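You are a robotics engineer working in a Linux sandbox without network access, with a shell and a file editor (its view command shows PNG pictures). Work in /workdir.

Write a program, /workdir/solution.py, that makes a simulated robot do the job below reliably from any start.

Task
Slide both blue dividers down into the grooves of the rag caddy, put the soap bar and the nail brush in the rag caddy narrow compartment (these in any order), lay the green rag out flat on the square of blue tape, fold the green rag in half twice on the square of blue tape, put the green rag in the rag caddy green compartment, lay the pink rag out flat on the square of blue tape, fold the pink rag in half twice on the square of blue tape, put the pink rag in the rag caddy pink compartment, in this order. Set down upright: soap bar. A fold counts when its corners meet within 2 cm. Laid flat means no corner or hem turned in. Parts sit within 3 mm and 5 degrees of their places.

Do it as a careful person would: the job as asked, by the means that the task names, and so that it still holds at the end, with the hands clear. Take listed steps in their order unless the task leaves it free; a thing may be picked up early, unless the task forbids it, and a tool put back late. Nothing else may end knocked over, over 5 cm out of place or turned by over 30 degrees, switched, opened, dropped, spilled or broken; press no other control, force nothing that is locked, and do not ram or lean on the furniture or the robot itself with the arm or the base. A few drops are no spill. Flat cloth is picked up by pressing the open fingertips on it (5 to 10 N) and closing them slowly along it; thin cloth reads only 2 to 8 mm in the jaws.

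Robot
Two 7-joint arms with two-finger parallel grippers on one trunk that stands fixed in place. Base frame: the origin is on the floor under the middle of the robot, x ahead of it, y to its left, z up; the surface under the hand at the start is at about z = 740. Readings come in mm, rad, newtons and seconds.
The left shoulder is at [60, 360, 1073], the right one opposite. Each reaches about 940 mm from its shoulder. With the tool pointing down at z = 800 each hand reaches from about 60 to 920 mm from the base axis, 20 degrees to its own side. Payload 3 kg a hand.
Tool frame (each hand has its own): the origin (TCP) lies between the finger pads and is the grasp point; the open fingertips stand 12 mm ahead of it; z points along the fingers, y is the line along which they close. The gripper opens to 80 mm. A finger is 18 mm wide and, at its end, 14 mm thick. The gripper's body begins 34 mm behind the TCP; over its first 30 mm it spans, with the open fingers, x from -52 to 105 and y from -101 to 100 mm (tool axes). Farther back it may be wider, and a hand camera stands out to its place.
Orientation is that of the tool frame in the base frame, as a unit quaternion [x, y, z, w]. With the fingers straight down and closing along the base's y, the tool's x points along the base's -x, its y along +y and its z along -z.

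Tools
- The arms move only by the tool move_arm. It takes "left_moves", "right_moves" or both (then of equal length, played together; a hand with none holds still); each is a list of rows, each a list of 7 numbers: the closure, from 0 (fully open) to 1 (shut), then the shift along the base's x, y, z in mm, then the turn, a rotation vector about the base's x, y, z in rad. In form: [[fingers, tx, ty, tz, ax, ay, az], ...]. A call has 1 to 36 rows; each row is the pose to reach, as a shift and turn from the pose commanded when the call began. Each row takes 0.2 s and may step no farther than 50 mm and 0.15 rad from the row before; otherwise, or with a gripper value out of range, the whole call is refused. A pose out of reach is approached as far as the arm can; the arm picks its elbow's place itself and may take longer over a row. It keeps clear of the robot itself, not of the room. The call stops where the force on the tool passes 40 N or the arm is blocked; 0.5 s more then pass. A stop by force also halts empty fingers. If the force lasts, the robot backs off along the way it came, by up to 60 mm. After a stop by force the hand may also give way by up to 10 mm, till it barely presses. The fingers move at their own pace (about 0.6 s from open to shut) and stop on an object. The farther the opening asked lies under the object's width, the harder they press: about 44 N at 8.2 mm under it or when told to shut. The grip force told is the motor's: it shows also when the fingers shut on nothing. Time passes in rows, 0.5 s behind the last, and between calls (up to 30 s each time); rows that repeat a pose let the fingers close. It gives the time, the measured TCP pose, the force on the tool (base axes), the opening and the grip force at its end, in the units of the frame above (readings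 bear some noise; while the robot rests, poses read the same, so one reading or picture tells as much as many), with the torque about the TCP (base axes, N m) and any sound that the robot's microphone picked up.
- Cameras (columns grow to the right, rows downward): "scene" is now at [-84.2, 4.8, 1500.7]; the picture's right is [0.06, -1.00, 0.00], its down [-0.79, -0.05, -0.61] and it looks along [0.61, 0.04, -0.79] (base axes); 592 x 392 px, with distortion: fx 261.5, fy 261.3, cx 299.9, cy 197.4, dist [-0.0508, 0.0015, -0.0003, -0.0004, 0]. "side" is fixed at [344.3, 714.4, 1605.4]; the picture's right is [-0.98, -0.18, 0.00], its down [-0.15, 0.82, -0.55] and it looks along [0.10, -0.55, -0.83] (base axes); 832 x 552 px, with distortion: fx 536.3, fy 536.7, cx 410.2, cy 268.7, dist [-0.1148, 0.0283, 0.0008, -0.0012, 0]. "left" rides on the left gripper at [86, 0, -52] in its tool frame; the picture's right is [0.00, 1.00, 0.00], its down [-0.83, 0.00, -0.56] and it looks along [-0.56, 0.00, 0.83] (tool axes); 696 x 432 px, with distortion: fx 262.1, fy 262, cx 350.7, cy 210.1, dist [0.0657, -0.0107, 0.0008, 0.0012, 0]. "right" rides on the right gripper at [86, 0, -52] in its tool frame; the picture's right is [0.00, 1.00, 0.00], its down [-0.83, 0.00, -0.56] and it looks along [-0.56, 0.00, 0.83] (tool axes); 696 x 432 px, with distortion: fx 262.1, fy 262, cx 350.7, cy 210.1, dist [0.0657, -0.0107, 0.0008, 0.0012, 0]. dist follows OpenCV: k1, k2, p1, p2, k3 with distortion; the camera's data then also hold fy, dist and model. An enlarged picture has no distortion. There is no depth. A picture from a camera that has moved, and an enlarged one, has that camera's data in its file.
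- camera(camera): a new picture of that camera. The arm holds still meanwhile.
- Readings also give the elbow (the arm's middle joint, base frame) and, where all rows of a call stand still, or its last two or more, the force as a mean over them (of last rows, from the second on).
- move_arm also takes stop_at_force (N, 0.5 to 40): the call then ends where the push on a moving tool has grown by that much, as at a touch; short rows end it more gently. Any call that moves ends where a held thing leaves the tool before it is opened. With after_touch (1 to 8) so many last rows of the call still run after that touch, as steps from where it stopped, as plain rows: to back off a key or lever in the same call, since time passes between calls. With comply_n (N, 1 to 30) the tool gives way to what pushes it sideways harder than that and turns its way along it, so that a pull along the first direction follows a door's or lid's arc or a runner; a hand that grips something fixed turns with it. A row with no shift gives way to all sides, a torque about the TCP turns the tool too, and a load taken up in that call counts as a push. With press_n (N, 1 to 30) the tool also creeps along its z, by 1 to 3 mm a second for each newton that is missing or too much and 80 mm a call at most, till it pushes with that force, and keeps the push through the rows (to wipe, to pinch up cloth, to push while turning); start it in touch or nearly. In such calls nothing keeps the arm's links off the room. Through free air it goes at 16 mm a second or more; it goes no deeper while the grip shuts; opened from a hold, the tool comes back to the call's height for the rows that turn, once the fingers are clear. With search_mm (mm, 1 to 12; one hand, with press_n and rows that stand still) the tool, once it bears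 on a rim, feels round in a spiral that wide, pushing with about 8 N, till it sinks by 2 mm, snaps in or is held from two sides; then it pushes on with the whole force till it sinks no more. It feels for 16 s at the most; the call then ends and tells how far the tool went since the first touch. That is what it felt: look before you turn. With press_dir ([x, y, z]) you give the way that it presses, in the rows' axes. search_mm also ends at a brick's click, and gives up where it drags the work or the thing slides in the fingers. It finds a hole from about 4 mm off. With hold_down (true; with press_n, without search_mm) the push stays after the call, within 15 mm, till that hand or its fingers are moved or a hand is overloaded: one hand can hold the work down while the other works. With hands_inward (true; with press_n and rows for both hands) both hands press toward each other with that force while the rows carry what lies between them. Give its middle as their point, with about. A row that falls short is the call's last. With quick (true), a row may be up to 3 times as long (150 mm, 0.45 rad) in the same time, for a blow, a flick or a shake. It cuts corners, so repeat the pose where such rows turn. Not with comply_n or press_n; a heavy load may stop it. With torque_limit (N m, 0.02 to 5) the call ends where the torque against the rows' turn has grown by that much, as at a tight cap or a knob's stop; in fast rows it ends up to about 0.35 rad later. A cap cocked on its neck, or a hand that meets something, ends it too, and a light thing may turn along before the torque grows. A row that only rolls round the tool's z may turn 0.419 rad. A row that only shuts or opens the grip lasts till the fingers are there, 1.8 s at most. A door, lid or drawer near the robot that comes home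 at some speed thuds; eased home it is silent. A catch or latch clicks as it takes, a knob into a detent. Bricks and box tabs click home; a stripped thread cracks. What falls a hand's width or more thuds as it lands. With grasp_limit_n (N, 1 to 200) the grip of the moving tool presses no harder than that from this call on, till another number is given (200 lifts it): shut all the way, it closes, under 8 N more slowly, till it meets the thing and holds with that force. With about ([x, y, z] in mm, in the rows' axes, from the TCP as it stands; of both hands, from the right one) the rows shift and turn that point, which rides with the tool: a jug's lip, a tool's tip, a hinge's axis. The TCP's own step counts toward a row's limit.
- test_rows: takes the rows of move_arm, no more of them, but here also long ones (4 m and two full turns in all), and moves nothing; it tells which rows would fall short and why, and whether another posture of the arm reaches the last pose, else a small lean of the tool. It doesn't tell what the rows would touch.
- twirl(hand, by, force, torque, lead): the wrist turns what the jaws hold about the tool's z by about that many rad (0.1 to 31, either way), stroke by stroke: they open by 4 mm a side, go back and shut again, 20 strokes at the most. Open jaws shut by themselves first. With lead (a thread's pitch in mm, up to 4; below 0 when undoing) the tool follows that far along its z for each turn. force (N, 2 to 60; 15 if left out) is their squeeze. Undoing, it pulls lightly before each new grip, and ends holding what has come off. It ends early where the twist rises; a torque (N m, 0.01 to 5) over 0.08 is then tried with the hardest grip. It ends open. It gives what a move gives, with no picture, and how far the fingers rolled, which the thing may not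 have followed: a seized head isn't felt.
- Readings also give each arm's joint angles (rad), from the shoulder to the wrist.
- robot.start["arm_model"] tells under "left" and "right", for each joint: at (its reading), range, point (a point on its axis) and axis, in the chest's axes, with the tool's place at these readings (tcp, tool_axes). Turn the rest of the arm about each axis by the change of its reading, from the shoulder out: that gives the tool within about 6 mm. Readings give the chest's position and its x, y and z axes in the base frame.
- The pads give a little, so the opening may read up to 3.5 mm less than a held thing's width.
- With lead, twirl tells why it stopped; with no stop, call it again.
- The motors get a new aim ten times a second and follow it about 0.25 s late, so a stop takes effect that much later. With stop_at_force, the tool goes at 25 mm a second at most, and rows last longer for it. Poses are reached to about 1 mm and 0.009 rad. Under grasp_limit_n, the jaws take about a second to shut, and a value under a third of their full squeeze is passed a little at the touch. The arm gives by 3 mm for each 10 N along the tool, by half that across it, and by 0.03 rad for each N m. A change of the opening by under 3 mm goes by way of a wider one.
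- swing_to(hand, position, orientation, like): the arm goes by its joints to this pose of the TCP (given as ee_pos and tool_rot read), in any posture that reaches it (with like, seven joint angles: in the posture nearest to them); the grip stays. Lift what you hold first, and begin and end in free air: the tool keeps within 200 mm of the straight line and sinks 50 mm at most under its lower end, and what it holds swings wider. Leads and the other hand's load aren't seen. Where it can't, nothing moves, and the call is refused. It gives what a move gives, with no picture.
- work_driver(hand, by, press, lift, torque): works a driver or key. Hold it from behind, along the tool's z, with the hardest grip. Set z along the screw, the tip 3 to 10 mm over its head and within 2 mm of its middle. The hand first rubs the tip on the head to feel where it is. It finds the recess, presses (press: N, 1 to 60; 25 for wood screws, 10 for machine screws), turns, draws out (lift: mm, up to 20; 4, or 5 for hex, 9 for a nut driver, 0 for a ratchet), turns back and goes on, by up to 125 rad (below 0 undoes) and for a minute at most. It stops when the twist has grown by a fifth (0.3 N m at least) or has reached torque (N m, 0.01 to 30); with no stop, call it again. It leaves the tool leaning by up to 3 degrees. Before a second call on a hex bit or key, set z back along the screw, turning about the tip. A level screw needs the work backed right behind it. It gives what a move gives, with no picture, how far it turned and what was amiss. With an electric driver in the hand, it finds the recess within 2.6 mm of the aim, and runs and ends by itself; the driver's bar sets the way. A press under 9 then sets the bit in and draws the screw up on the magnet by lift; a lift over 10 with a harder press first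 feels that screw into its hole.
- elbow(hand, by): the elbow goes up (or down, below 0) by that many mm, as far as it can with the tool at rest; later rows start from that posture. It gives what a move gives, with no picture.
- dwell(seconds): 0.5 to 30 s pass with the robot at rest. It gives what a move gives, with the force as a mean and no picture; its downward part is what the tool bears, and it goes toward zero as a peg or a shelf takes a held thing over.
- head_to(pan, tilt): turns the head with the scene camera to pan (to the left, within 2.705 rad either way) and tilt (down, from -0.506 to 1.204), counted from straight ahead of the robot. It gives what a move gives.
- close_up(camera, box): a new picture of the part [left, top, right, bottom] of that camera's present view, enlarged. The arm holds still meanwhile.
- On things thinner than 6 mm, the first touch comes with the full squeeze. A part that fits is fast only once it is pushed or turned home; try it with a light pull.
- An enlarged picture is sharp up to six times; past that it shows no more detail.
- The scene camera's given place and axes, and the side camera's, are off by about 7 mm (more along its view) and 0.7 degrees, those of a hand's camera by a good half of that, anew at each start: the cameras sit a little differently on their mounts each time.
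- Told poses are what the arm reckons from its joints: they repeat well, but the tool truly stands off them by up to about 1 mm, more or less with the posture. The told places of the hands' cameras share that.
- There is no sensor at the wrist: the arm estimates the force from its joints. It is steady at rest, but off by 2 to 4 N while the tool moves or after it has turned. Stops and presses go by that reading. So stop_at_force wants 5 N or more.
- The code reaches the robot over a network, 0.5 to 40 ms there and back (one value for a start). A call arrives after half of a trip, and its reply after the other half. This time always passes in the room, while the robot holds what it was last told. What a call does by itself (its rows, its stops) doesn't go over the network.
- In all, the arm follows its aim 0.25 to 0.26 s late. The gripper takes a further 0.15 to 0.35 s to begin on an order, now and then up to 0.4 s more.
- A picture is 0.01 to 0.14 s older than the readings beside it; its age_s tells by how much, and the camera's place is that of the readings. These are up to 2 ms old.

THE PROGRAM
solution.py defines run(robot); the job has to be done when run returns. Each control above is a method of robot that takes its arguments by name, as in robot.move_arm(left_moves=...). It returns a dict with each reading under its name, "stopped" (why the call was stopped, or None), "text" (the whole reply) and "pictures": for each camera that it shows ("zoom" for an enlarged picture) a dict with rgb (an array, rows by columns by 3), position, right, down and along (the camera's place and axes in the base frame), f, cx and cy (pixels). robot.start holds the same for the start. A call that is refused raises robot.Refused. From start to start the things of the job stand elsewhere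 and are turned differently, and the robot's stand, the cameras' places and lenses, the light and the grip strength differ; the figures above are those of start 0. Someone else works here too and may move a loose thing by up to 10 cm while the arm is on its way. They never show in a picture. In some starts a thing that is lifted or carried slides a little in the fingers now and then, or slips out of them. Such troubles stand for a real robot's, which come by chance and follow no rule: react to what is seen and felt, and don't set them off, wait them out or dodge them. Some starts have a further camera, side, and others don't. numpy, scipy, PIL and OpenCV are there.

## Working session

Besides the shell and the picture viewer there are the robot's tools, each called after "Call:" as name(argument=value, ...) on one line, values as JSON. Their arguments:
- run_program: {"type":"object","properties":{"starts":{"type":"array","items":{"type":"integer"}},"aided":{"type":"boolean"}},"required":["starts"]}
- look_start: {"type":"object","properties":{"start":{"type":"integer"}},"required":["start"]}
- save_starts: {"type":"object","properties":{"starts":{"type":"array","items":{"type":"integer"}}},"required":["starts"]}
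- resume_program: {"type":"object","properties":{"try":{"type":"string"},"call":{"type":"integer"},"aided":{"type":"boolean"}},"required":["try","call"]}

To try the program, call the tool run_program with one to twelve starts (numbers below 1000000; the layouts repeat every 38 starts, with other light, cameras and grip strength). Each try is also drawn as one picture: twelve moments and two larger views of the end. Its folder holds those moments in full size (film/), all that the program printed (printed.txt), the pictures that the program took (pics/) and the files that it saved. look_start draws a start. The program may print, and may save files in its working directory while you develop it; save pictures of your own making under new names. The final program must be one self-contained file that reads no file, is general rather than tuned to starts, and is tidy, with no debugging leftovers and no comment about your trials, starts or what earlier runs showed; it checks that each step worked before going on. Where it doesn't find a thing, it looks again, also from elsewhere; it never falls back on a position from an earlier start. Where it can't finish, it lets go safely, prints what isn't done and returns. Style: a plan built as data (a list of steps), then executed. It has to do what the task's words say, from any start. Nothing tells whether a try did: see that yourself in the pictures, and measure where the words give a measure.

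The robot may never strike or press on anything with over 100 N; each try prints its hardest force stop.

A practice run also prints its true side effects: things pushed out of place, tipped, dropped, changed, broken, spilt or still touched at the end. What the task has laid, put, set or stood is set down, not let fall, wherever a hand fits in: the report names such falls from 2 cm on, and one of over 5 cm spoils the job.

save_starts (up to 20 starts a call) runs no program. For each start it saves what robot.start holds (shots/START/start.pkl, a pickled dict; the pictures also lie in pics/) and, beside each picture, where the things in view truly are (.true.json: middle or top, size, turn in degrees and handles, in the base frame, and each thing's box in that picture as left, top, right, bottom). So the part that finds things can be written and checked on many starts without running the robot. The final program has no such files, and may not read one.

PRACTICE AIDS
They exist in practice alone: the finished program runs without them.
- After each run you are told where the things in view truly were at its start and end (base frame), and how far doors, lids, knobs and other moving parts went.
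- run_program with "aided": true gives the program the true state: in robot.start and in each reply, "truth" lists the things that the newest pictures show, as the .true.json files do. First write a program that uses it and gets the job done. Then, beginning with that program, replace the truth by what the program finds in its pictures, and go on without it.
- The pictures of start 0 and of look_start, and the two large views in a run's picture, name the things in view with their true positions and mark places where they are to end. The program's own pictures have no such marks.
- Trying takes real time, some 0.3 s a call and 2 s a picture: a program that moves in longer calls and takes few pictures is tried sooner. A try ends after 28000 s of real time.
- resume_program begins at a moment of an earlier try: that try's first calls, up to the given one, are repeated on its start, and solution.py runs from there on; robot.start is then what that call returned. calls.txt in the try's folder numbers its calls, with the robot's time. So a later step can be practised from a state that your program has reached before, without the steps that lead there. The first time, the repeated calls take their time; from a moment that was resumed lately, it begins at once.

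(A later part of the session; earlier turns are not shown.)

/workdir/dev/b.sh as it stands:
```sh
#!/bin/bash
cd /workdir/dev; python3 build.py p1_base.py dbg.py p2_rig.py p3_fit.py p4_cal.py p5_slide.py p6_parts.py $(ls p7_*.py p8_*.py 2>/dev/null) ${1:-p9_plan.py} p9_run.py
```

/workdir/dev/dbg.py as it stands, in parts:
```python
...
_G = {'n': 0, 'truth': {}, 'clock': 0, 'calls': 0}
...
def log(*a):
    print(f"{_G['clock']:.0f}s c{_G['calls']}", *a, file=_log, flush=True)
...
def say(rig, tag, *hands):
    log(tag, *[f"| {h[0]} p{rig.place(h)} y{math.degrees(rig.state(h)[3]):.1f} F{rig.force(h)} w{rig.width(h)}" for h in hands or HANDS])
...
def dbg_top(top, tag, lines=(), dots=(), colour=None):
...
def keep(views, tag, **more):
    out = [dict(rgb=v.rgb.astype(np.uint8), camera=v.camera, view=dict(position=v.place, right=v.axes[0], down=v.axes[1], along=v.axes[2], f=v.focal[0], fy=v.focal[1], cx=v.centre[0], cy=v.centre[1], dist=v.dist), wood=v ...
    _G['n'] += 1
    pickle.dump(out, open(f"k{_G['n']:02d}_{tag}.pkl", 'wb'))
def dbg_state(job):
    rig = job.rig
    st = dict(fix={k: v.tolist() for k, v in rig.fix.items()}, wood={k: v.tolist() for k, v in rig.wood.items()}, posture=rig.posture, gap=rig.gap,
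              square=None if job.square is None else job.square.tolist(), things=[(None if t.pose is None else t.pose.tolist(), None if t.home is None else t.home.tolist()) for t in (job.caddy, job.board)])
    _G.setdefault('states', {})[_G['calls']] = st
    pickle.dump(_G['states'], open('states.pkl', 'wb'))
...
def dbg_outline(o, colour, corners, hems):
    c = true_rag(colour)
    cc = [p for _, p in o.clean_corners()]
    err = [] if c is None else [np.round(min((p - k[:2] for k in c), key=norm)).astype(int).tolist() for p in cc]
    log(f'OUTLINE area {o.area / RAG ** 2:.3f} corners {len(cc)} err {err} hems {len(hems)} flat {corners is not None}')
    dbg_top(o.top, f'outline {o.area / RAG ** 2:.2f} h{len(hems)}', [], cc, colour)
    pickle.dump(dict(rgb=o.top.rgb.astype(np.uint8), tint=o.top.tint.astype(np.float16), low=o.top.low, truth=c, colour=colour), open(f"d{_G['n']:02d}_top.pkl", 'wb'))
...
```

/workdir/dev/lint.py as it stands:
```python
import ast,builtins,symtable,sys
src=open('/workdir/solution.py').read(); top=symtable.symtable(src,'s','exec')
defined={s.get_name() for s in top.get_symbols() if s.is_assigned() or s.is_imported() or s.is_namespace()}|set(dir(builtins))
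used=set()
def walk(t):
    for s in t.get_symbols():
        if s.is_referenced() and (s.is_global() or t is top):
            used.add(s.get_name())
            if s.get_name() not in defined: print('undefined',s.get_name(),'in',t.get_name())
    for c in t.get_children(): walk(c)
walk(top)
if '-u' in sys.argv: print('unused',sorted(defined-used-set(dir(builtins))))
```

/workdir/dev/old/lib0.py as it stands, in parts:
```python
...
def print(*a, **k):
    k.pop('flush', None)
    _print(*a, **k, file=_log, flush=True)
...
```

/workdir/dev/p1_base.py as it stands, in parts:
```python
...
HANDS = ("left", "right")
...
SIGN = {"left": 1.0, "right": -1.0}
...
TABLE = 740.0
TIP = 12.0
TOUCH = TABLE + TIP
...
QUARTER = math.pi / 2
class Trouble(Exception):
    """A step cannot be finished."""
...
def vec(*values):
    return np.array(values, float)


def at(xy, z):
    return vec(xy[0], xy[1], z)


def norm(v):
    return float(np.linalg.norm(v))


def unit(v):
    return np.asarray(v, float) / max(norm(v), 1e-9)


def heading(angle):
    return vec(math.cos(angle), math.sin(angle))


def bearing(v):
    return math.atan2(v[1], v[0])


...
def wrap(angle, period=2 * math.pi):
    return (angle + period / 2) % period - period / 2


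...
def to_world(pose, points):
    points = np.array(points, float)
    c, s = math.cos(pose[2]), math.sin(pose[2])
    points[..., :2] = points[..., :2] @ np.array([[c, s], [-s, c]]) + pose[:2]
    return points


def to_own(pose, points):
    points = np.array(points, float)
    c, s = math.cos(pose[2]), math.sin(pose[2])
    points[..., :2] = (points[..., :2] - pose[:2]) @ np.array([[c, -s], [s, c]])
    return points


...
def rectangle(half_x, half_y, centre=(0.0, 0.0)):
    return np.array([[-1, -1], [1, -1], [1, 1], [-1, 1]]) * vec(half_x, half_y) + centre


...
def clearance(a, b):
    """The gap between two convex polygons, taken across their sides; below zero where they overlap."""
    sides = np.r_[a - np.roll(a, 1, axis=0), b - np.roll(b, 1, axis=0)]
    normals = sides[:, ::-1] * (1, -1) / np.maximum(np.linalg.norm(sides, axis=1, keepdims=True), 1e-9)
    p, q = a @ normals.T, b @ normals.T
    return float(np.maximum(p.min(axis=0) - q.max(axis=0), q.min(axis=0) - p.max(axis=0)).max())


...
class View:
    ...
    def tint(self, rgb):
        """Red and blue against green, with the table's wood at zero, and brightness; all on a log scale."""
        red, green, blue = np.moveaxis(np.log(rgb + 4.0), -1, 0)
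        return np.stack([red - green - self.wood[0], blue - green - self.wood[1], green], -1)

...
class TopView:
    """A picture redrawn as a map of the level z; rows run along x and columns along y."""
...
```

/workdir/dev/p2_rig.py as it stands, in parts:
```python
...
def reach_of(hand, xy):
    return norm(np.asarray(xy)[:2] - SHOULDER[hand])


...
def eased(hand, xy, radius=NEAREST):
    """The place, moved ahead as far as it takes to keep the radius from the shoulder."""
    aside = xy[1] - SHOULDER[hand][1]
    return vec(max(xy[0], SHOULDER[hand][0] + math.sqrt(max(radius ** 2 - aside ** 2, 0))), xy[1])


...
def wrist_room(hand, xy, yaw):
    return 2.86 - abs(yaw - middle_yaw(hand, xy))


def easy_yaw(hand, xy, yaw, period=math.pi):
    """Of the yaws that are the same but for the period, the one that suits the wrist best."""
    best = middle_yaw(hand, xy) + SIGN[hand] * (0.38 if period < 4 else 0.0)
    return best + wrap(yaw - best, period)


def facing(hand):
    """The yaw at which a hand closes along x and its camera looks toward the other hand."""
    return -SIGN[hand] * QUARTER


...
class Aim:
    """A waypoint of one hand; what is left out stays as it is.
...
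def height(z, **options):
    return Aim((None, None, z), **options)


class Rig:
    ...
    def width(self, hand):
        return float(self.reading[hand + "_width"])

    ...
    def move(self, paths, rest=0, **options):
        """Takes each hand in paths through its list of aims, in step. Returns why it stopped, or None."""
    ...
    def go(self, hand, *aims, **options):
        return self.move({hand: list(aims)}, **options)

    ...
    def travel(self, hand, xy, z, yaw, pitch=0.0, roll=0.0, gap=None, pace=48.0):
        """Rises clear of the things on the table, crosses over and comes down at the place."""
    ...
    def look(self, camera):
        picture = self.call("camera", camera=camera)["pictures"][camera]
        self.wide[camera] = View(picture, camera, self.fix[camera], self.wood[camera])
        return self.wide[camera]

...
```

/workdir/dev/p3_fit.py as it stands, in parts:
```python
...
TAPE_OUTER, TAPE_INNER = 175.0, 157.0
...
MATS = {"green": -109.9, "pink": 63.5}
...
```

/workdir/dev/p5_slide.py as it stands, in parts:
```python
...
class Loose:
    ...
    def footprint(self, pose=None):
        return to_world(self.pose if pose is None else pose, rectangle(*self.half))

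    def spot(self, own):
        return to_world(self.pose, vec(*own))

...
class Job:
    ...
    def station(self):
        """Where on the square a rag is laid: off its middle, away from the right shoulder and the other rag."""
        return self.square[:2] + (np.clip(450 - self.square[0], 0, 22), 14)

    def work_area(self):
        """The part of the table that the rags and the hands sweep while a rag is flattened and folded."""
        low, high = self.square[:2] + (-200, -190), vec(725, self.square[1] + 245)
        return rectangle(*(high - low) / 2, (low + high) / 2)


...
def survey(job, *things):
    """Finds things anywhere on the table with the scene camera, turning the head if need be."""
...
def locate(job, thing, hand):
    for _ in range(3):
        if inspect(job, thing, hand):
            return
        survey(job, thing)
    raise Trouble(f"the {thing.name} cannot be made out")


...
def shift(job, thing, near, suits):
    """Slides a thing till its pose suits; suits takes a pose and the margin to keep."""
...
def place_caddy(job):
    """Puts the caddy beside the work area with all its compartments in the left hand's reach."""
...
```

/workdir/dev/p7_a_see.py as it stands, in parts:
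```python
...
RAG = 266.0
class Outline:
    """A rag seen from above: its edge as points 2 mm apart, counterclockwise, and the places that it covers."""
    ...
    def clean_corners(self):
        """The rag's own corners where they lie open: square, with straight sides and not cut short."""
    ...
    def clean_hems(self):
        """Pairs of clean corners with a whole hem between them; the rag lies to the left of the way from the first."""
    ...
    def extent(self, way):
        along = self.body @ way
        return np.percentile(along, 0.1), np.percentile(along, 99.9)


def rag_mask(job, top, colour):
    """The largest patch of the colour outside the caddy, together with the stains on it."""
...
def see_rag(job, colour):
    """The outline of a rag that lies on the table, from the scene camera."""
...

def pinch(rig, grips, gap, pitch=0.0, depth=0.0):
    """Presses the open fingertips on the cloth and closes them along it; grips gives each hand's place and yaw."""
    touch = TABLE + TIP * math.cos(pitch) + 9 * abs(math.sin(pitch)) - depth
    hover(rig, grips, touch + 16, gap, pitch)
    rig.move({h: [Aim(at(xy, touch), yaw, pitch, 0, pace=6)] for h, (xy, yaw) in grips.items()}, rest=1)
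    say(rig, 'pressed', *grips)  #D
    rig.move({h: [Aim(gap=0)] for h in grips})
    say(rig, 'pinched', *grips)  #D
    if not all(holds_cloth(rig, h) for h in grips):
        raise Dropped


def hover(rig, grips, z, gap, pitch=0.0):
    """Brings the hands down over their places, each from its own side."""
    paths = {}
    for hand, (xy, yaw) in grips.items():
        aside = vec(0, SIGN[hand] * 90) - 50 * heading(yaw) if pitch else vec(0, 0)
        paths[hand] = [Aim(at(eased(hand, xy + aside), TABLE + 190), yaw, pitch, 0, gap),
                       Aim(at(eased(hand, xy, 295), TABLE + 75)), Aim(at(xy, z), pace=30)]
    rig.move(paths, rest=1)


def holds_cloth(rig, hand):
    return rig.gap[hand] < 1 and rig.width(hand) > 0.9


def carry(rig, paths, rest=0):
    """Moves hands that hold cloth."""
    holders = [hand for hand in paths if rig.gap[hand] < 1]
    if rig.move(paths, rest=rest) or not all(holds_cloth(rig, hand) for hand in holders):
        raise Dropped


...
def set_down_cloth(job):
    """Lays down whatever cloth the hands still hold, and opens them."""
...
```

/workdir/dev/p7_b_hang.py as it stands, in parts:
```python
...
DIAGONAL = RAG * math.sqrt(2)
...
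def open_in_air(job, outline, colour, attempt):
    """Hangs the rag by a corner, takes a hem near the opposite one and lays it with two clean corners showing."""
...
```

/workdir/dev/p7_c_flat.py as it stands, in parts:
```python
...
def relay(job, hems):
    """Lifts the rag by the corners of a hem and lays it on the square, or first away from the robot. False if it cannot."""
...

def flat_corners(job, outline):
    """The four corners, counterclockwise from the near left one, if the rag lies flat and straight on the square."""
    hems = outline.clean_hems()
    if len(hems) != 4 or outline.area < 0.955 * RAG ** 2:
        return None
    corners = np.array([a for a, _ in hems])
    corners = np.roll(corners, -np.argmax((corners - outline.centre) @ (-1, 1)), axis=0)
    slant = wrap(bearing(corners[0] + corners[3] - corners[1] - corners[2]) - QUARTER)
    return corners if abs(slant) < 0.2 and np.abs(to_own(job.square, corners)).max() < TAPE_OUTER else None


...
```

```bash
cd /workdir/dev; python3 - <<'E'
import json,glob
f=sorted(glob.glob('/workdir/shots/1/pics/*scene*.true.json'))[0]
d=json.load(open(f)); print(type(d), list(d)[:5])
for t in (d['things'] if 'things' in d else d):
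    if 'rag' in t['name']: print(t)
E
python3 - <<'E'
import re
p='/workdir/dev/p7_a_see.py'; s=open(p).read()
old=s[s.index('def pinch('):s.index('def hover(')]
new='''def pinch(rig, grips, gap, pitch=0.0, depth=0.0):
    """Presses the open fingertips on the cloth and closes them along it; grips gives each hand's place and yaw."""
    touch = TABLE + TIP * math.cos(pitch) + 9 * abs(math.sin(pitch)) - depth
    hover(rig, grips, touch + 16, gap, pitch)
    for deeper in (0.0, 1.5):
        rig.move({h: [Aim(at(xy, touch - deeper), yaw, pitch, 0, pace=6)] for h, (xy, yaw) in grips.items()}, rest=1)
        say(rig, 'pressed', *grips)  #D
        rig.move({h: [Aim(gap=0)] for h in grips})
        say(rig, 'pinched', *grips)  #D
        grips = {h: grip for h, grip in grips.items() if not holds_cloth(rig, h)}
        if not grips:
            return
        rig.move({h: [height(touch + 12, pace=12), Aim(gap=gap)] for h in grips})
    raise Dropped


'''
s=s.replace(old,new)
open(p,'w').write(s)

p='/workdir/dev/p7_c_flat.py'; s=open(p).read()
old=s[s.index('def flat_corners('):]
new='''def spread_corners(job, outline):
    """The four corners, counterclockwise from the near left one, if they lie open and straight on the square."""
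    corners = np.array([point for _, point in outline.clean_corners()])
    if len(corners) != 4 or outline.area < 0.92 * RAG ** 2:
        return None
    corners = np.roll(corners, -np.argmax((corners - outline.centre) @ (-1, 1)), axis=0)
    slant = wrap(bearing(corners[0] + corners[3] - corners[1] - corners[2]) - QUARTER)
    return corners if abs(slant) < 0.2 and np.abs(to_own(job.square, corners)).max() < TAPE_OUTER else None


def diagonals_of(corners):
    """The ends of the diagonals, the left one first; the shorter diagonal comes first."""
    return sorted([corners[[0, 2]], corners[[3, 1]]], key=lambda ends: norm(ends[0] - ends[1]))


def smooth(rig, corners):
    """Draws out the ends of the rag's shorter diagonal, which takes out skew and ridges."""
    ends = dict(zip(HANDS, diagonals_of(corners)[0]))
    diagonal = ends["left"] - ends["right"]
    way, pull = unit(diagonal), np.clip((DIAGONAL - norm(diagonal)) / 2 + 1, 3, 14)
    spots = {h: ends[h] - SIGN[h] * 24 * way for h in HANDS}
    hover(rig, {h: (spots[h], facing(h)) for h in HANDS}, TOUCH + 16, 6)
    rig.move({h: [Aim(at(spots[h], TOUCH), pace=8)] for h in HANDS}, rest=1)
    rig.move({h: [Aim(at(spots[h] + SIGN[h] * pull * way, TOUCH), pace=3)] for h in HANDS}, rest=1)
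    rig.move({h: [height(TOUCH + 25, pace=15)] for h in HANDS})


def lay_flat(job, colour):
    """Works on the rag till it lies flat and square on the tape. Returns its corners."""
    pulls = 0
    for attempt in range(_G.get("tries", 24)):
        outline = see_rag(job, colour)
        corners, hems = spread_corners(job, outline), outline.clean_hems()
        dbg_outline(outline, colour, corners, hems)  #D
        if corners is not None:
            short, long = (norm(a - b) for a, b in diagonals_of(corners))
            log('diagonals', round(short, 1), round(long, 1))  #D
            whole = len(hems) == 4 and outline.area > 0.955 * RAG ** 2
            if whole and short > DIAGONAL - 7 - 2 * pulls and long - short < 5 + pulls:
                return corners
            if pulls < 4:
                smooth(job.rig, corners)
                pulls += 1
                continue
        pulls = 0
        try:
            if not relay(job, hems):
                open_in_air(job, outline, colour, attempt)
            job.rags[colour] = job.work_area()
        except Dropped:
            log('DROPPED', job.rig.width('left'), job.rig.width('right'))  #D
            set_down_cloth(job)
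            del job.rags[colour]
    raise Trouble(f"the {colour} rag does not come to lie flat")
'''
s=s.replace(old,new)
open(p,'w').write(s)
E
cat > p7_d_fold.py <<'E'


# ---------------------------------------------------------------- folding a rag and stowing it

HALF = RAG / 2


def seen_by_hand(job, hand, colour, centre, span, z):
    """The outline of the rag, or of as much of it as a hand's camera shows, taken at the height z."""
    top = TopView(job.rig.look(hand), centre - span, centre + span, TABLE + z, 0.7)
    mask = rag_mask(job, top, colour)
    if mask.sum() < 8000:
        raise Dropped
    return Outline(top, mask)


def side_grips(corners):
    """Where the hands pinch a flat rag in the middle of its left and right hems."""
    ends = {"left": (corners[0] + corners[3]) / 2, "right": (corners[1] + corners[2]) / 2}
    across = unit(ends["left"] - ends["right"])
    return {h: (ends[h] - SIGN[h] * 18 * across, facing(h) + wrap(bearing(across) - QUARTER)) for h in HANDS}


def fold_once(job, colour, corners):
    """Lifts the flat rag along its middle line and lays it down doubled, with its hems away from the robot."""
    rig = job.rig
    rig.move({h: [Aim(at(eased(h, xy), TABLE + 190), yaw, 0, 0, 30)] for h, (xy, yaw) in side_grips(corners).items()}, rest=1)
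    for hand, pair in zip(HANDS, ((0, 3), (1, 2))):
        found = [p for _, p in seen_by_hand(job, hand, colour, corners.mean(axis=0), 190, 1.5).clean_corners()]
        for k in pair:
            nearest = min(found, key=lambda p: norm(p - corners[k]), default=corners[k] + 20)
            if norm(nearest - corners[k]) > 12:
                raise Dropped
            dbg_corner(colour, corners[k], nearest)  #D
            corners[k] = nearest
    grips = side_grips(corners)
    half = norm(grips["left"][0] - grips["right"][0]) / 2
    pinch(rig, grips, 30)
    x, y = max(job.square[0], 440), job.station()[1]
    carry(rig, {h: [height(TABLE + 60, pace=25), height(TABLE + 155, pace=40),
                    Aim((x + 160, y + SIGN[h] * half, TABLE + 150), facing(h))] for h in HANDS})
    ramp = ((160, 132, 48), (60, 85, 30), (-45, 32, 30), (-55, 25, 10))
    carry(rig, {h: [Aim((x + dx, None, TABLE + dz), pace=pace) for dx, dz, pace in ramp] for h in HANDS})
    rig.move({h: [Aim(gap=20)] for h in HANDS})
    rig.move({h: [Aim((x - 75, None, TABLE + 50), pace=15), height(TABLE + 120)] for h in HANDS})
    job.rags[colour] = rectangle(HALF / 2 + 20, HALF, (x, y))


def hem_of_strip(job, colour):
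    """The middle of the doubled rag's far edge and that edge's slant, as a pose."""
    outline = see_rag(job, colour)
    far = outline.edge[(outline.edge[:, 0] > outline.centre[0] + 25) & (np.abs(outline.edge[:, 1] - outline.centre[1]) < 105)]
    slant = -math.atan(np.polyfit(far[:, 1], far[:, 0], 1)[0])
    pose = np.r_[far.mean(axis=0), slant]
    own = to_own(pose, outline.body)
    sides = np.percentile(own[(own[:, 0] > -45) & (own[:, 0] < -5), 1], (1, 99))
    dbg_strip(outline, colour, pose, own, sides)  #D
    return np.r_[to_world(pose, vec(0, sides.mean())), slant]


def fold_again(job, colour, hem):
    """Lifts the doubled rag along its short middle line and lays it down in four layers, with the fold to the left."""
    rig = job.rig
    insets = {"left": -108.0, "right": -20.0}
    yaws = {"left": 0.0, "right": math.pi}
    pinch(rig, {h: (to_world(hem, vec(insets[h], 0)), yaws[h] + hem[2]) for h in HANDS}, 56, -0.38, 2.0)
    y = job.square[1]
    carry(rig, {h: [height(TABLE + 60, pace=25), height(TABLE + 148, pace=35),
                    Aim((hem[0] + insets[h], y - 130, None), yaws[h], roll=-SIGN[h] * 0.5, pace=30)] for h in HANDS}, rest=2)
    ramp = ((-130, 134, 0.5), (20, 102, 0.5), (80, 70, 0.45), (110, 32, 0.1))
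    carry(rig, {h: [Aim((None, y + dy, TABLE + dz), roll=-SIGN[h] * roll, pace=25) for dy, dz, roll in ramp] for h in HANDS})
    rig.move({h: [Aim(gap=24)] for h in HANDS})
    rig.move({h: [height(TABLE + 80, roll=0, pace=20),
                  Aim((hem[0] + insets[h] - SIGN[h] * 44, y + 90 + SIGN[h] * 150, TABLE + 190))] for h in HANDS})
    job.rags[colour] = rectangle(HALF / 2, HALF / 2, (hem[0] - 64, y + 52))


def see_pack(job, colour):
    """The twice folded rag from straight above."""
    rig = job.rig
    centre = see_rag(job, colour).centre
    rig.travel("left", centre + (50, 0), TABLE + 150, 0.0, -0.38, gap=80)
    outline = seen_by_hand(job, "left", colour, centre, 120, 8)
    dbg_pack(outline, colour)  #D
    return outline


def stow(job, colour, pack):
    """Takes the folded rag at its fold, draws it over the caddy's wall and lets it down in its compartment."""
    rig, caddy = job.rig, job.caddy
    locate(job, caddy, "left")
    grip = vec(np.mean(pack.extent(vec(1, 0))), pack.extent(vec(0, 1))[1] + 2.5)
    rig.travel("left", grip, TABLE + 35, 0.0, 0.0, -0.06, 41)
    rig.go("left", height(TOUCH + 1, pace=6), rest=1)
    rig.go("left", Aim(gap=0))
    say(rig, 'pack pinched', 'left')  #D
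    middle = caddy.spot((0, MATS[colour]))

    def ease(way):
        yaw = easy_yaw("left", middle, bearing(way) - QUARTER, 2 * math.pi)
        spots = [middle - 135 * way, middle + 60 * way]
        return min(min(200 * wrist_room("left", xy, yaw), reach_of("left", xy) - 300, 820 - reach_of("left", xy), 90)
                   for xy in spots) - 10 * abs(yaw), yaw, way

    _, yaw, way = max((ease(side * heading(caddy.pose[2])) for side in (-1, 1)), key=lambda choice: choice[0])
    start = middle - 135 * way
    carry(rig, {"left": [Aim((None, grip[1] - 30, TABLE + 80), roll=0, pace=25), Aim((None, grip[1] - 60, TABLE + 165), pace=30),
                         height(TABLE + 205), Aim(at(start, TABLE + 205), yaw, gentle=True), height(TABLE + 155, pace=25)]}, rest=2)
    ramp = ((-110, 145), (-40, 105), (20, 85), (58, 60), (60, 32))
    carry(rig, {"left": [Aim(at(middle + s * way, TABLE + dz), pace=20) for s, dz in ramp]})
    rig.go("left", Aim(at(middle + 54 * way, TABLE + 32), gap=18))
    rig.go("left", height(TABLE + 90, pace=25), height(TABLE + 160, gap=80), rest=1)
    keep([rig.look('left')], 'stowed'); dbg_spread('STOWED', colour, caddy.pose, (0, MATS[colour]))  #D
    del job.rags[colour]


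def fold(job, colour, corners):
    fold_once(job, colour, corners)
    fold_again(job, colour, hem_of_strip(job, colour))
    return see_pack(job, colour)
E
cat >> dbg.py <<'E'
def dbg_corner(colour, before, after):
    t = _G['truth'].get(colour + ' rag')
    if t: log('   corner err scene', *[min((p - np.array(k[:2]) for k in t['own_corners']), key=norm) for p in (before, after)])
def dbg_spread(tag, colour, pose=None, own=(0, 0)):
    t = _G['truth'].get(colour + ' rag')
    if not t: return
    c = np.array(t['own_corners']); c = c if pose is None else to_own(pose, c) - (*own, TABLE)
    c = c[np.argsort(c[:, 2])]
    log(tag, colour, 'spread', np.linalg.norm(c[:, None] - c[None], axis=2).max().round(1), c.round().astype(int).tolist(), 'top', t['top_z'], 'open', t['lies_open'])
def dbg_strip(o, colour, pose, own, sides):
    t = _G['truth'].get(colour + ' rag')
    if t:
        c = to_own(pose, np.array(t['own_corners'])) - (0, sides.mean(), TABLE); c = c[np.lexsort((c[:, 2], c[:, 1] > 0))]
        log('FOLD1 miss', c[1] - c[0], c[3] - c[2], 'corners', c.round().astype(int).tolist(), 'top', t['top_z'])
    log('   strip slant', round(pose[2], 3), 'x', np.percentile(own[:, 0], (0.5, 99.5)), 'y', np.ptp(sides).round(1), 'area', round(o.area / RAG ** 2, 3))
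    dbg_top(o.top, 'strip', [], [], colour)
    pickle.dump(dict(rgb=o.top.rgb.astype(np.uint8), tint=o.top.tint.astype(np.float16), low=o.top.low, step=o.top.step, truth=t, colour=colour), open(f"d{_G['n']:02d}_strip.pkl", 'wb'))
def dbg_pack(o, colour):
    ex, ey = o.extent(vec(1, 0)), o.extent(vec(0, 1))
    dbg_spread('FOLD2', colour, vec(ex[1], ey[0], 0))
    log('   pack', np.ptp(ex).round(1), np.ptp(ey).round(1), 'area', round(o.area / RAG ** 2, 3))
    dbg_top(o.top, 'pack', [], [], colour)
    pickle.dump(dict(rgb=o.top.rgb.astype(np.uint8), tint=o.top.tint.astype(np.float16), low=o.top.low, step=o.top.step, truth=_G['truth'].get(colour + ' rag'), colour=colour), open(f"d{_G['n']:02d}_pack.pkl", 'wb'))
E
cat > plan_cloth.py <<'E'


def quick_clear(job):
    survey(job, job.caddy, job.board)
    for colour in MATS: see_rag(job, colour)
    place_caddy(job)
    board = job.board
    shift(job, board, lambda: board.pose, lambda pose, margin: clearance(board.footprint(pose), job.work_area()) >= margin)


def one_rag(job, colour):
    for _ in range(2):
        try:
            corners = lay_flat(job, colour); dbg_state(job); log('FLAT')
            stow(job, colour, fold(job, colour, corners))
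            return
        except Dropped:
            log('DROPPED in fold'); set_down_cloth(job)


PLAN = [("square", find_square), ("clear", quick_clear), ("green", lambda job: one_rag(job, 'green')), ("pink", lambda job: one_rag(job, 'pink'))]
_G['tries'] = 12
E
./b.sh plan_cloth.py; python3 lint.py
```

```text
<class 'dict'> ['time_s', 'things']
{'name': 'rag caddy', 'centre': [593.0, 296.0, 760.0], 'size': [180.0, 400.0, 40.0], 'yaw': -100.0, 'tilt': 0, 'foot_top_z': [740.0, 780.0], 'box': [136, 146, 238, 257]}
{'name': 'rag caddy narrow compartment', 'top': [764.0, 264.0, 746.0], 'size': [164.0, 38.0], 'yaw': -100.0}
{'name': 'green rag', 'centre': [420.0, -421.0, 760.0], 'corners': [[367.0, -322.0, 750.0], [368.0, -492.0, 744.0], [482.0, -492.0, 757.0], [407.0, -301.0, 741.0]], 'top_z': 802.0, 'own_corners': [[368.0, -492.0, 744.0], [411.0, -423.0, 741.0], [407.0, -301.0, 741.0], [412.0, -487.0, 762.0]], 'lies_open': 0.24, 'box': [394, 213, 466, 251]}
{'name': 'rag caddy green compartment', 'top': [486.0, 316.0, 746.0], 'size': [164.0, 164.0], 'yaw': -100.0}
{'name': 'pink rag', 'centre': [674.0, -333.0, 758.0], 'corners': [[595.0, -420.0, 749.0], [670.0, -426.0, 742.0], [734.0, -254.0, 742.0], [642.0, -262.0, 750.0]], 'top_z': 797.0, 'own_corners': [[708.0, -378.0, 743.0], [728.0, -243.0, 744.0], [705.0, -269.0, 744.0], [608.0, -415.0, 741.0]], 'lies_open': 0.3, 'box': [357, 153, 419, 191]}
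{'name': 'rag caddy pink compartment', 'top': [657.0, 284.0, 746.0], 'size': [164.0, 164.0], 'yaw': -100.0}
2015 lines
```

Call:
run_program(starts=[0,2,3,4,6,7,9,10], aided=true)

```text
start 0: the program ran to its end; ended at 943 s after 501 calls; force stops 3, the hardest at 40 N; side effects: none; picture: runs/036_start0/film.png
truly, at the start (base frame, mm): rag caddy middle [506.0, 347.0, 760.0], turned 117.0 degrees; divider middle [553.0, 33.0, 769.0], turned 16.0 degrees; divider middle [541.0, 76.0, 769.0], turned 16.0 degrees; soap bar middle [676.0, 90.0, 764.0], turned 106.0 degrees; rag caddy narrow compartment top [351.0, 269.0, 746.0], turned 117.0 degrees; nail brush middle [737.0, 107.0, 764.0], turned 106.0 degrees; green rag middle [355.0, -306.0, 757.0], its own corners [[285.0, -381.0, 741.0], [346.0, -305.0, 741.0], [380.0, -184.0, 741.0], [313.0, -342.0, 742.0]], 26% lying open; square of blue tape top [440.0, -40.0, 740.0], turned -90.0 degrees; rag caddy green compartment top [604.0, 395.0, 746.0], turned 117.0 degrees; pink rag middle [601.0, -301.0, 761.0], its own corners [[634.0, -337.0, 746.0], [663.0, -238.0, 766.0], [635.0, -250.0, 762.0], [533.0, -394.0, 741.0]], 29% lying open; rag caddy pink compartment top [449.0, 318.0, 746.0], turned 117.0 degrees; divider board middle [610.0, 72.0, 750.0], turned 16.0 degrees
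truly, at the end (base frame, mm): rag caddy middle [586.0, 388.0, 760.0], turned 116.0 degrees; divider middle [834.0, -35.0, 769.0], turned 60.0 degrees; divider middle [796.0, -13.0, 769.0], turned 60.0 degrees; soap bar middle [882.0, 92.0, 764.0], turned 150.0 degrees; rag caddy narrow compartment top [431.0, 311.0, 746.0], turned 116.0 degrees; nail brush middle [914.0, 147.0, 764.0], turned 150.0 degrees; green rag middle [652.0, -17.0, 745.0], its own corners [[638.0, -198.0, 745.0], [601.0, 13.0, 742.0], [713.0, 152.0, 746.0], [600.0, -56.0, 759.0]], 58% lying open; square of blue tape top [440.0, -40.0, 740.0], turned -90.0 degrees; rag caddy green compartment top [684.0, 436.0, 746.0], turned 116.0 degrees; pink rag middle [601.0, -301.0, 761.0], its own corners [[634.0, -337.0, 746.0], [663.0, -238.0, 766.0], [635.0, -250.0, 762.0], [533.0, -394.0, 741.0]], 29% lying open; rag caddy pink compartment top [529.0, 359.0, 746.0], turned 116.0 degrees
TROUBLE green the green rag does not come to lie flat

start 2: the program ran to its end; ended at 984 s after 481 calls; force stops 5, the hardest at 40 N; side effects: none; picture: runs/036_start2/film.png
truly, at the start (base frame, mm): rag caddy middle [420.0, 228.0, 760.0], turned 179.0 degrees; divider middle [660.0, -221.0, 769.0], turned 40.0 degrees; divider middle [631.0, -188.0, 769.0], turned 40.0 degrees; soap bar middle [747.0, -119.0, 764.0], turned 130.0 degrees; rag caddy narrow compartment top [417.0, 54.0, 746.0], turned 179.0 degrees; nail brush middle [796.0, -77.0, 764.0], turned 130.0 degrees; green rag middle [353.0, -435.0, 758.0], its own corners [[291.0, -530.0, 741.0], [336.0, -447.0, 741.0], [355.0, -308.0, 741.0], [341.0, -489.0, 771.0]], 27% lying open; square of blue tape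 top [440.0, -140.0, 740.0], turned -90.0 degrees; rag caddy green compartment top [422.0, 337.0, 746.0], turned 179.0 degrees; pink rag middle [575.0, -434.0, 759.0], its own corners [[623.0, -445.0, 741.0], [584.0, -342.0, 750.0], [528.0, -341.0, 741.0], [549.0, -554.0, 741.0]], 34% lying open; rag caddy pink compartment top [419.0, 163.0, 746.0], turned 179.0 degrees; divider board middle [695.0, -163.0, 750.0], turned 40.0 degrees
truly, at the end (base frame, mm): rag caddy middle [459.0, 327.0, 760.0], turned 179.0 degrees; divider middle [799.0, -360.0, 769.0], turned 41.0 degrees; divider middle [771.0, -327.0, 769.0], turned 41.0 degrees; soap bar middle [887.0, -258.0, 764.0], turned 131.0 degrees; rag caddy narrow compartment top [457.0, 154.0, 746.0], turned 179.0 degrees; nail brush middle [935.0, -216.0, 764.0], turned 131.0 degrees; green rag middle [496.0, 408.0, 764.0], its own corners [[467.0, 519.0, 748.0], [540.0, 277.0, 751.0], [558.0, 400.0, 741.0], [516.0, 466.0, 750.0]], 37% lying open; square of blue tape top [440.0, -140.0, 740.0], turned -90.0 degrees; rag caddy green compartment top [460.0, 436.0, 746.0], turned 179.0 degrees; pink rag middle [673.0, -111.0, 746.0], its own corners [[621.0, -87.0, 745.0], [727.0, -282.0, 770.0], [519.0, -136.0, 752.0], [671.0, 68.0, 741.0]], 69% lying open; rag caddy pink compartment top [458.0, 263.0, 746.0], turned 179.0 degrees
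TROUBLE pink the pink rag does not come to lie flat

start 3: the program ran to its end; ended at 1841 s after 956 calls; force stops 0; side effects: none; picture: runs/036_start3/film.png
truly, at the start (base frame, mm): rag caddy middle [581.0, 298.0, 760.0], turned -88.0 degrees; divider middle [411.0, 23.0, 769.0], turned 4.0 degrees; divider middle [408.0, 67.0, 769.0], turned 4.0 degrees; soap bar middle [542.0, 54.0, 764.0], turned 94.0 degrees; rag caddy narrow compartment top [755.0, 303.0, 746.0], turned -88.0 degrees; nail brush middle [606.0, 59.0, 764.0], turned 94.0 degrees; green rag middle [343.0, -391.0, 760.0], its own corners [[272.0, -456.0, 743.0], [325.0, -395.0, 741.0], [350.0, -285.0, 741.0], [295.0, -420.0, 777.0]], 23% lying open; square of blue tape top [440.0, -90.0, 740.0], turned -90.0 degrees; rag caddy green compartment top [472.0, 295.0, 746.0], turned -88.0 degrees; pink rag middle [554.0, -365.0, 760.0], its own corners [[580.0, -396.0, 741.0], [568.0, -279.0, 743.0], [569.0, -268.0, 742.0], [457.0, -458.0, 741.0]], 35% lying open; rag caddy pink compartment top [646.0, 300.0, 746.0], turned -88.0 degrees; divider board middle [475.0, 50.0, 750.0], turned 4.0 degrees
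truly, at the end (base frame, mm): rag caddy middle [581.0, 298.0, 760.0], turned -88.0 degrees; divider middle [802.0, 71.0, 769.0], turned -56.0 degrees; divider middle [836.0, 96.0, 769.0], turned -56.0 degrees; soap bar middle [894.0, -27.0, 764.0], turned 34.0 degrees; rag caddy narrow compartment top [755.0, 303.0, 746.0], turned -88.0 degrees; nail brush middle [930.0, -80.0, 764.0], turned 34.0 degrees; green rag middle [441.0, -9.0, 745.0], its own corners [[511.0, -64.0, 741.0], [503.0, -71.0, 742.0], [501.0, -75.0, 743.0], [506.0, -67.0, 742.0]], 27% lying open; square of blue tape top [440.0, -90.0, 740.0], turned -90.0 degrees; rag caddy green compartment top [472.0, 295.0, 746.0], turned -88.0 degrees; pink rag middle [685.0, -45.0, 747.0], its own corners [[742.0, -224.0, 741.0], [695.0, 20.0, 741.0], [669.0, 125.0, 755.0], [585.0, -36.0, 751.0]], 41% lying open; rag caddy pink compartment top [646.0, 300.0, 746.0], turned -88.0 degrees
TROUBLE pink the pink rag does not come to lie flat

start 4: the program ran to its end; ended at 1159 s after 636 calls; force stops 0; side effects: none; picture: runs/036_start4/film.png
truly, at the start (base frame, mm): rag caddy middle [596.0, 117.0, 760.0], turned 175.0 degrees; divider middle [883.0, -159.0, 769.0], turned 112.0 degrees; divider middle [842.0, -175.0, 769.0], turned 112.0 degrees; soap bar middle [813.0, -43.0, 764.0], turned -158.0 degrees; rag caddy narrow compartment top [581.0, -56.0, 746.0], turned 175.0 degrees; nail brush middle [790.0, 16.0, 764.0], turned -158.0 degrees; green rag middle [478.0, -372.0, 758.0], its own corners [[406.0, -459.0, 741.0], [445.0, -388.0, 741.0], [485.0, -248.0, 741.0], [468.0, -427.0, 747.0]], 28% lying open; square of blue tape top [540.0, -90.0, 740.0],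 turned -90.0 degrees; rag caddy green compartment top [606.0, 226.0, 746.0], turned 175.0 degrees; pink rag middle [676.0, -397.0, 759.0], its own corners [[706.0, -436.0, 741.0], [707.0, -299.0, 748.0], [643.0, -296.0, 741.0], [620.0, -527.0, 741.0]], 37% lying open; rag caddy pink compartment top [590.0, 53.0, 746.0], turned 175.0 degrees
truly, at the end (base frame, mm): rag caddy middle [597.0, 377.0, 760.0], turned 175.0 degrees; divider middle [883.0, -159.0, 769.0], turned 112.0 degrees; divider middle [842.0, -176.0, 769.0], turned 112.0 degrees; soap bar middle [813.0, -44.0, 764.0], turned -158.0 degrees; rag caddy narrow compartment top [581.0, 204.0, 746.0], turned 175.0 degrees; nail brush middle [790.0, 16.0, 764.0], turned -158.0 degrees; green rag middle [663.0, -84.0, 745.0], its own corners [[715.0, -268.0, 754.0], [558.0, -74.0, 741.0], [701.0, 101.0, 754.0], [580.0, -107.0, 753.0]], 53% lying open; square of blue tape top [540.0, -90.0, 740.0], turned -90.0 degrees; rag caddy green compartment top [607.0, 486.0, 746.0], turned 175.0 degrees; pink rag middle [676.0, -397.0, 759.0], its own corners [[706.0, -436.0, 741.0], [707.0, -299.0, 748.0], [643.0, -296.0, 741.0], [620.0, -527.0, 741.0]], 37% lying open; rag caddy pink compartment top [591.0, 313.0, 746.0], turned 175.0 degrees
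TROUBLE green the green rag does not come to lie flat

start 6: the program ran to its end; ended at 1136 s after 620 calls; force stops 2, the hardest at 40 N; side effects: none; picture: runs/036_start6/film.png
truly, at the start (base frame, mm): rag caddy middle [485.0, 325.0, 760.0], turned -81.0 degrees; divider middle [691.0, -113.0, 769.0], turned 7.0 degrees; divider middle [685.0, -70.0, 769.0], turned 7.0 degrees; soap bar middle [820.0, -76.0, 764.0], turned 97.0 degrees; rag caddy narrow compartment top [656.0, 351.0, 746.0], turned -81.0 degrees; nail brush middle [884.0, -68.0, 764.0], turned 97.0 degrees; green rag middle [362.0, -323.0, 758.0], its own corners [[298.0, -394.0, 741.0], [335.0, -336.0, 741.0], [379.0, -216.0, 741.0], [331.0, -315.0, 774.0]], 24% lying open; square of blue tape top [440.0, -90.0, 740.0], turned -90.0 degrees; rag caddy green compartment top [377.0, 308.0, 746.0], turned -81.0 degrees; pink rag middle [557.0, -342.0, 757.0], its own corners [[593.0, -379.0, 743.0], [603.0, -256.0, 748.0], [549.0, -236.0, 742.0], [483.0, -444.0, 741.0]], 36% lying open; rag caddy pink compartment top [549.0, 335.0, 746.0], turned -81.0 degrees; divider board middle [753.0, -84.0, 750.0], turned 7.0 degrees
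truly, at the end (base frame, mm): rag caddy middle [513.0, 353.0, 760.0], turned -81.0 degrees; divider middle [847.0, -152.0, 769.0], turned 66.0 degrees; divider middle [808.0, -133.0, 769.0], turned 66.0 degrees; soap bar middle [880.0, -21.0, 764.0], turned 156.0 degrees; rag caddy narrow compartment top [685.0, 379.0, 746.0], turned -81.0 degrees; nail brush middle [906.0, 38.0, 764.0], turned 156.0 degrees; green rag middle [404.0, 292.0, 766.0], its own corners [[412.0, 180.0, 741.0], [463.0, 198.0, 755.0], [471.0, 297.0, 749.0], [472.0, 298.0, 750.0]], 31% lying open; square of blue tape top [440.0, -90.0, 740.0], turned -90.0 degrees; rag caddy green compartment top [406.0, 336.0, 746.0], turned -81.0 degrees; pink rag middle [576.0, 323.0, 764.0], its own corners [[647.0, 240.0, 746.0], [619.0, 315.0, 750.0], [633.0, 317.0, 747.0], [614.0, 241.0, 741.0]], 28% lying open; rag caddy pink compartment top [577.0, 363.0, 746.0], turned -81.0 degrees

start 7: the program ran to its end; ended at 1316 s after 742 calls; force stops 0; side effects: none; picture: runs/036_start7/film.png
truly, at the start (base frame, mm): rag caddy middle [426.0, 270.0, 760.0], turned 16.0 degrees; divider middle [817.0, 86.0, 769.0], turned -137.0 degrees; divider middle [847.0, 54.0, 769.0], turned -137.0 degrees; soap bar middle [734.0, -20.0, 764.0], turned -47.0 degrees; rag caddy narrow compartment top [378.0, 437.0, 746.0], turned 16.0 degrees; nail brush middle [688.0, -64.0, 764.0], turned -47.0 degrees; green rag middle [342.0, -401.0, 758.0], its own corners [[287.0, -483.0, 742.0], [326.0, -406.0, 741.0], [331.0, -285.0, 741.0], [345.0, -462.0, 762.0]], 25% lying open; square of blue tape top [440.0, -90.0, 740.0], turned -90.0 degrees; rag caddy green compartment top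 [456.0, 165.0, 746.0], turned 16.0 degrees; pink rag middle [551.0, -442.0, 756.0], its own corners [[591.0, -467.0, 741.0], [577.0, -343.0, 742.0], [569.0, -385.0, 743.0], [483.0, -537.0, 741.0]], 36% lying open; rag caddy pink compartment top [408.0, 332.0, 746.0], turned 16.0 degrees; divider board middle [784.0, 26.0, 750.0], turned -137.0 degrees
truly, at the end (base frame, mm): rag caddy middle [467.0, 390.0, 760.0], turned 16.0 degrees; divider middle [765.0, 91.0, 769.0], turned -93.0 degrees; divider middle [810.0, 89.0, 769.0], turned -93.0 degrees; soap bar middle [781.0, -43.0, 764.0], turned -3.0 degrees; rag caddy narrow compartment top [420.0, 557.0, 746.0], turned 16.0 degrees; nail brush middle [778.0, -107.0, 764.0], turned -3.0 degrees; green rag middle [674.0, -95.0, 746.0], its own corners [[721.0, 76.0, 741.0], [585.0, -87.0, 741.0], [722.0, -280.0, 750.0], [570.0, -124.0, 741.0]], 45% lying open; square of blue tape top [440.0, -90.0, 740.0], turned -90.0 degrees; rag caddy green compartment top [497.0, 285.0, 746.0], turned 16.0 degrees; pink rag middle [551.0, -442.0, 756.0], its own corners [[591.0, -467.0, 741.0], [577.0, -343.0, 742.0], [569.0, -385.0, 743.0], [483.0, -537.0, 741.0]], 36% lying open; rag caddy pink compartment top [450.0, 452.0, 746.0], turned 16.0 degrees
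TROUBLE green the green rag does not come to lie flat

start 9: the program ran to its end; ended at 154 s after 93 calls; force stops 0; side effects: none; picture: runs/036_start9/film.png
truly, at the start (base frame, mm): rag caddy middle [537.0, 158.0, 760.0], turned -92.0 degrees; divider middle [626.0, -60.0, 769.0], turned -117.0 degrees; divider middle [665.0, -80.0, 769.0], turned -117.0 degrees; soap bar middle [585.0, -188.0, 764.0], turned -27.0 degrees; rag caddy narrow compartment top [710.0, 151.0, 746.0], turned -92.0 degrees; nail brush middle [555.0, -245.0, 764.0], turned -27.0 degrees; green rag middle [408.0, -467.0, 757.0], its own corners [[345.0, -547.0, 742.0], [378.0, -486.0, 741.0], [434.0, -354.0, 741.0], [403.0, -498.0, 779.0]], 24% lying open; square of blue tape top [490.0, -140.0, 740.0], turned -90.0 degrees; rag caddy green compartment top [428.0, 163.0, 746.0], turned -92.0 degrees; pink rag middle [588.0, -491.0, 757.0], its own corners [[590.0, -538.0, 741.0], [635.0, -411.0, 746.0], [600.0, -448.0, 759.0], [528.0, -607.0, 741.0]], 32% lying open; rag caddy pink compartment top [601.0, 156.0, 746.0], turned -92.0 degrees; divider board middle [616.0, -128.0, 750.0], turned -117.0 degrees
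truly, at the end (base frame, mm): rag caddy middle [571.0, 233.0, 760.0], turned -100.0 degrees; divider middle [626.0, -60.0, 769.0], turned -117.0 degrees; divider middle [665.0, -80.0, 769.0], turned -117.0 degrees; soap bar middle [585.0, -188.0, 764.0], turned -27.0 degrees; rag caddy narrow compartment top [742.0, 203.0, 746.0], turned -100.0 degrees; nail brush middle [556.0, -245.0, 764.0], turned -27.0 degrees; green rag middle [408.0, -467.0, 757.0], its own corners [[345.0, -547.0, 742.0], [378.0, -486.0, 741.0], [434.0, -354.0, 741.0], [403.0, -498.0, 779.0]], 24% lying open; square of blue tape top [490.0, -140.0, 740.0], turned -90.0 degrees; rag caddy green compartment top [464.0, 252.0, 746.0], turned -100.0 degrees; pink rag middle [588.0, -491.0, 757.0], its own corners [[590.0, -538.0, 741.0], [635.0, -411.0, 746.0], [600.0, -448.0, 759.0], [528.0, -607.0, 741.0]], 32% lying open; rag caddy pink compartment top [634.0, 222.0, 746.0], turned -100.0 degrees
TROUBLE clear the divider board could not be slid where it is needed

start 10: the program ran to its end; ended at 823 s after 434 calls; force stops 4, the hardest at 40 N; side effects: none; picture: runs/036_start10/film.png
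truly, at the start (base frame, mm): rag caddy middle [466.0, 194.0, 760.0], turned -6.0 degrees; divider middle [784.0, -186.0, 769.0], turned 78.0 degrees; divider middle [741.0, -177.0, 769.0], turned 78.0 degrees; soap bar middle [790.0, -51.0, 764.0], turned 168.0 degrees; rag caddy narrow compartment top [486.0, 366.0, 746.0], turned -6.0 degrees; nail brush middle [804.0, 11.0, 764.0], turned 168.0 degrees; green rag middle [302.0, -333.0, 757.0], its own corners [[250.0, -422.0, 741.0], [284.0, -345.0, 741.0], [299.0, -208.0, 741.0], [285.0, -367.0, 775.0]], 26% lying open; square of blue tape top [390.0, -40.0, 740.0], turned -90.0 degrees; rag caddy green compartment top [454.0, 85.0, 746.0], turned -6.0 degrees; pink rag middle [529.0, -393.0, 757.0], its own corners [[548.0, -436.0, 741.0], [577.0, -316.0, 744.0], [550.0, -292.0, 773.0], [427.0, -434.0, 741.0]], 37% lying open; rag caddy pink compartment top [473.0, 258.0, 746.0], turned -6.0 degrees
truly, at the end (base frame, mm): rag caddy middle [466.0, 434.0, 760.0], turned -7.0 degrees; divider middle [804.0, -201.0, 769.0], turned 78.0 degrees; divider middle [761.0, -192.0, 769.0], turned 78.0 degrees; soap bar middle [809.0, -66.0, 764.0], turned 168.0 degrees; rag caddy narrow compartment top [487.0, 606.0, 746.0], turned -7.0 degrees; nail brush middle [822.0, -3.0, 764.0], turned 168.0 degrees; green rag middle [403.0, -28.0, 743.0], its own corners [[533.0, -155.0, 750.0], [278.0, -156.0, 742.0], [275.0, 105.0, 742.0], [527.0, 94.0, 741.0]], 93% lying open; square of blue tape top [390.0, -40.0, 740.0], turned -90.0 degrees; rag caddy green compartment top [453.0, 326.0, 746.0], turned -7.0 degrees; pink rag middle [529.0, -393.0, 757.0], its own corners [[548.0, -436.0, 741.0], [577.0, -316.0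, 744.0], [550.0, -292.0, 773.0], [427.0, -434.0, 741.0]], 37% lying open; rag caddy pink compartment top [474.0, 498.0, 746.0], turned -7.0 degrees
TROUBLE green the green rag does not come to lie flat
```

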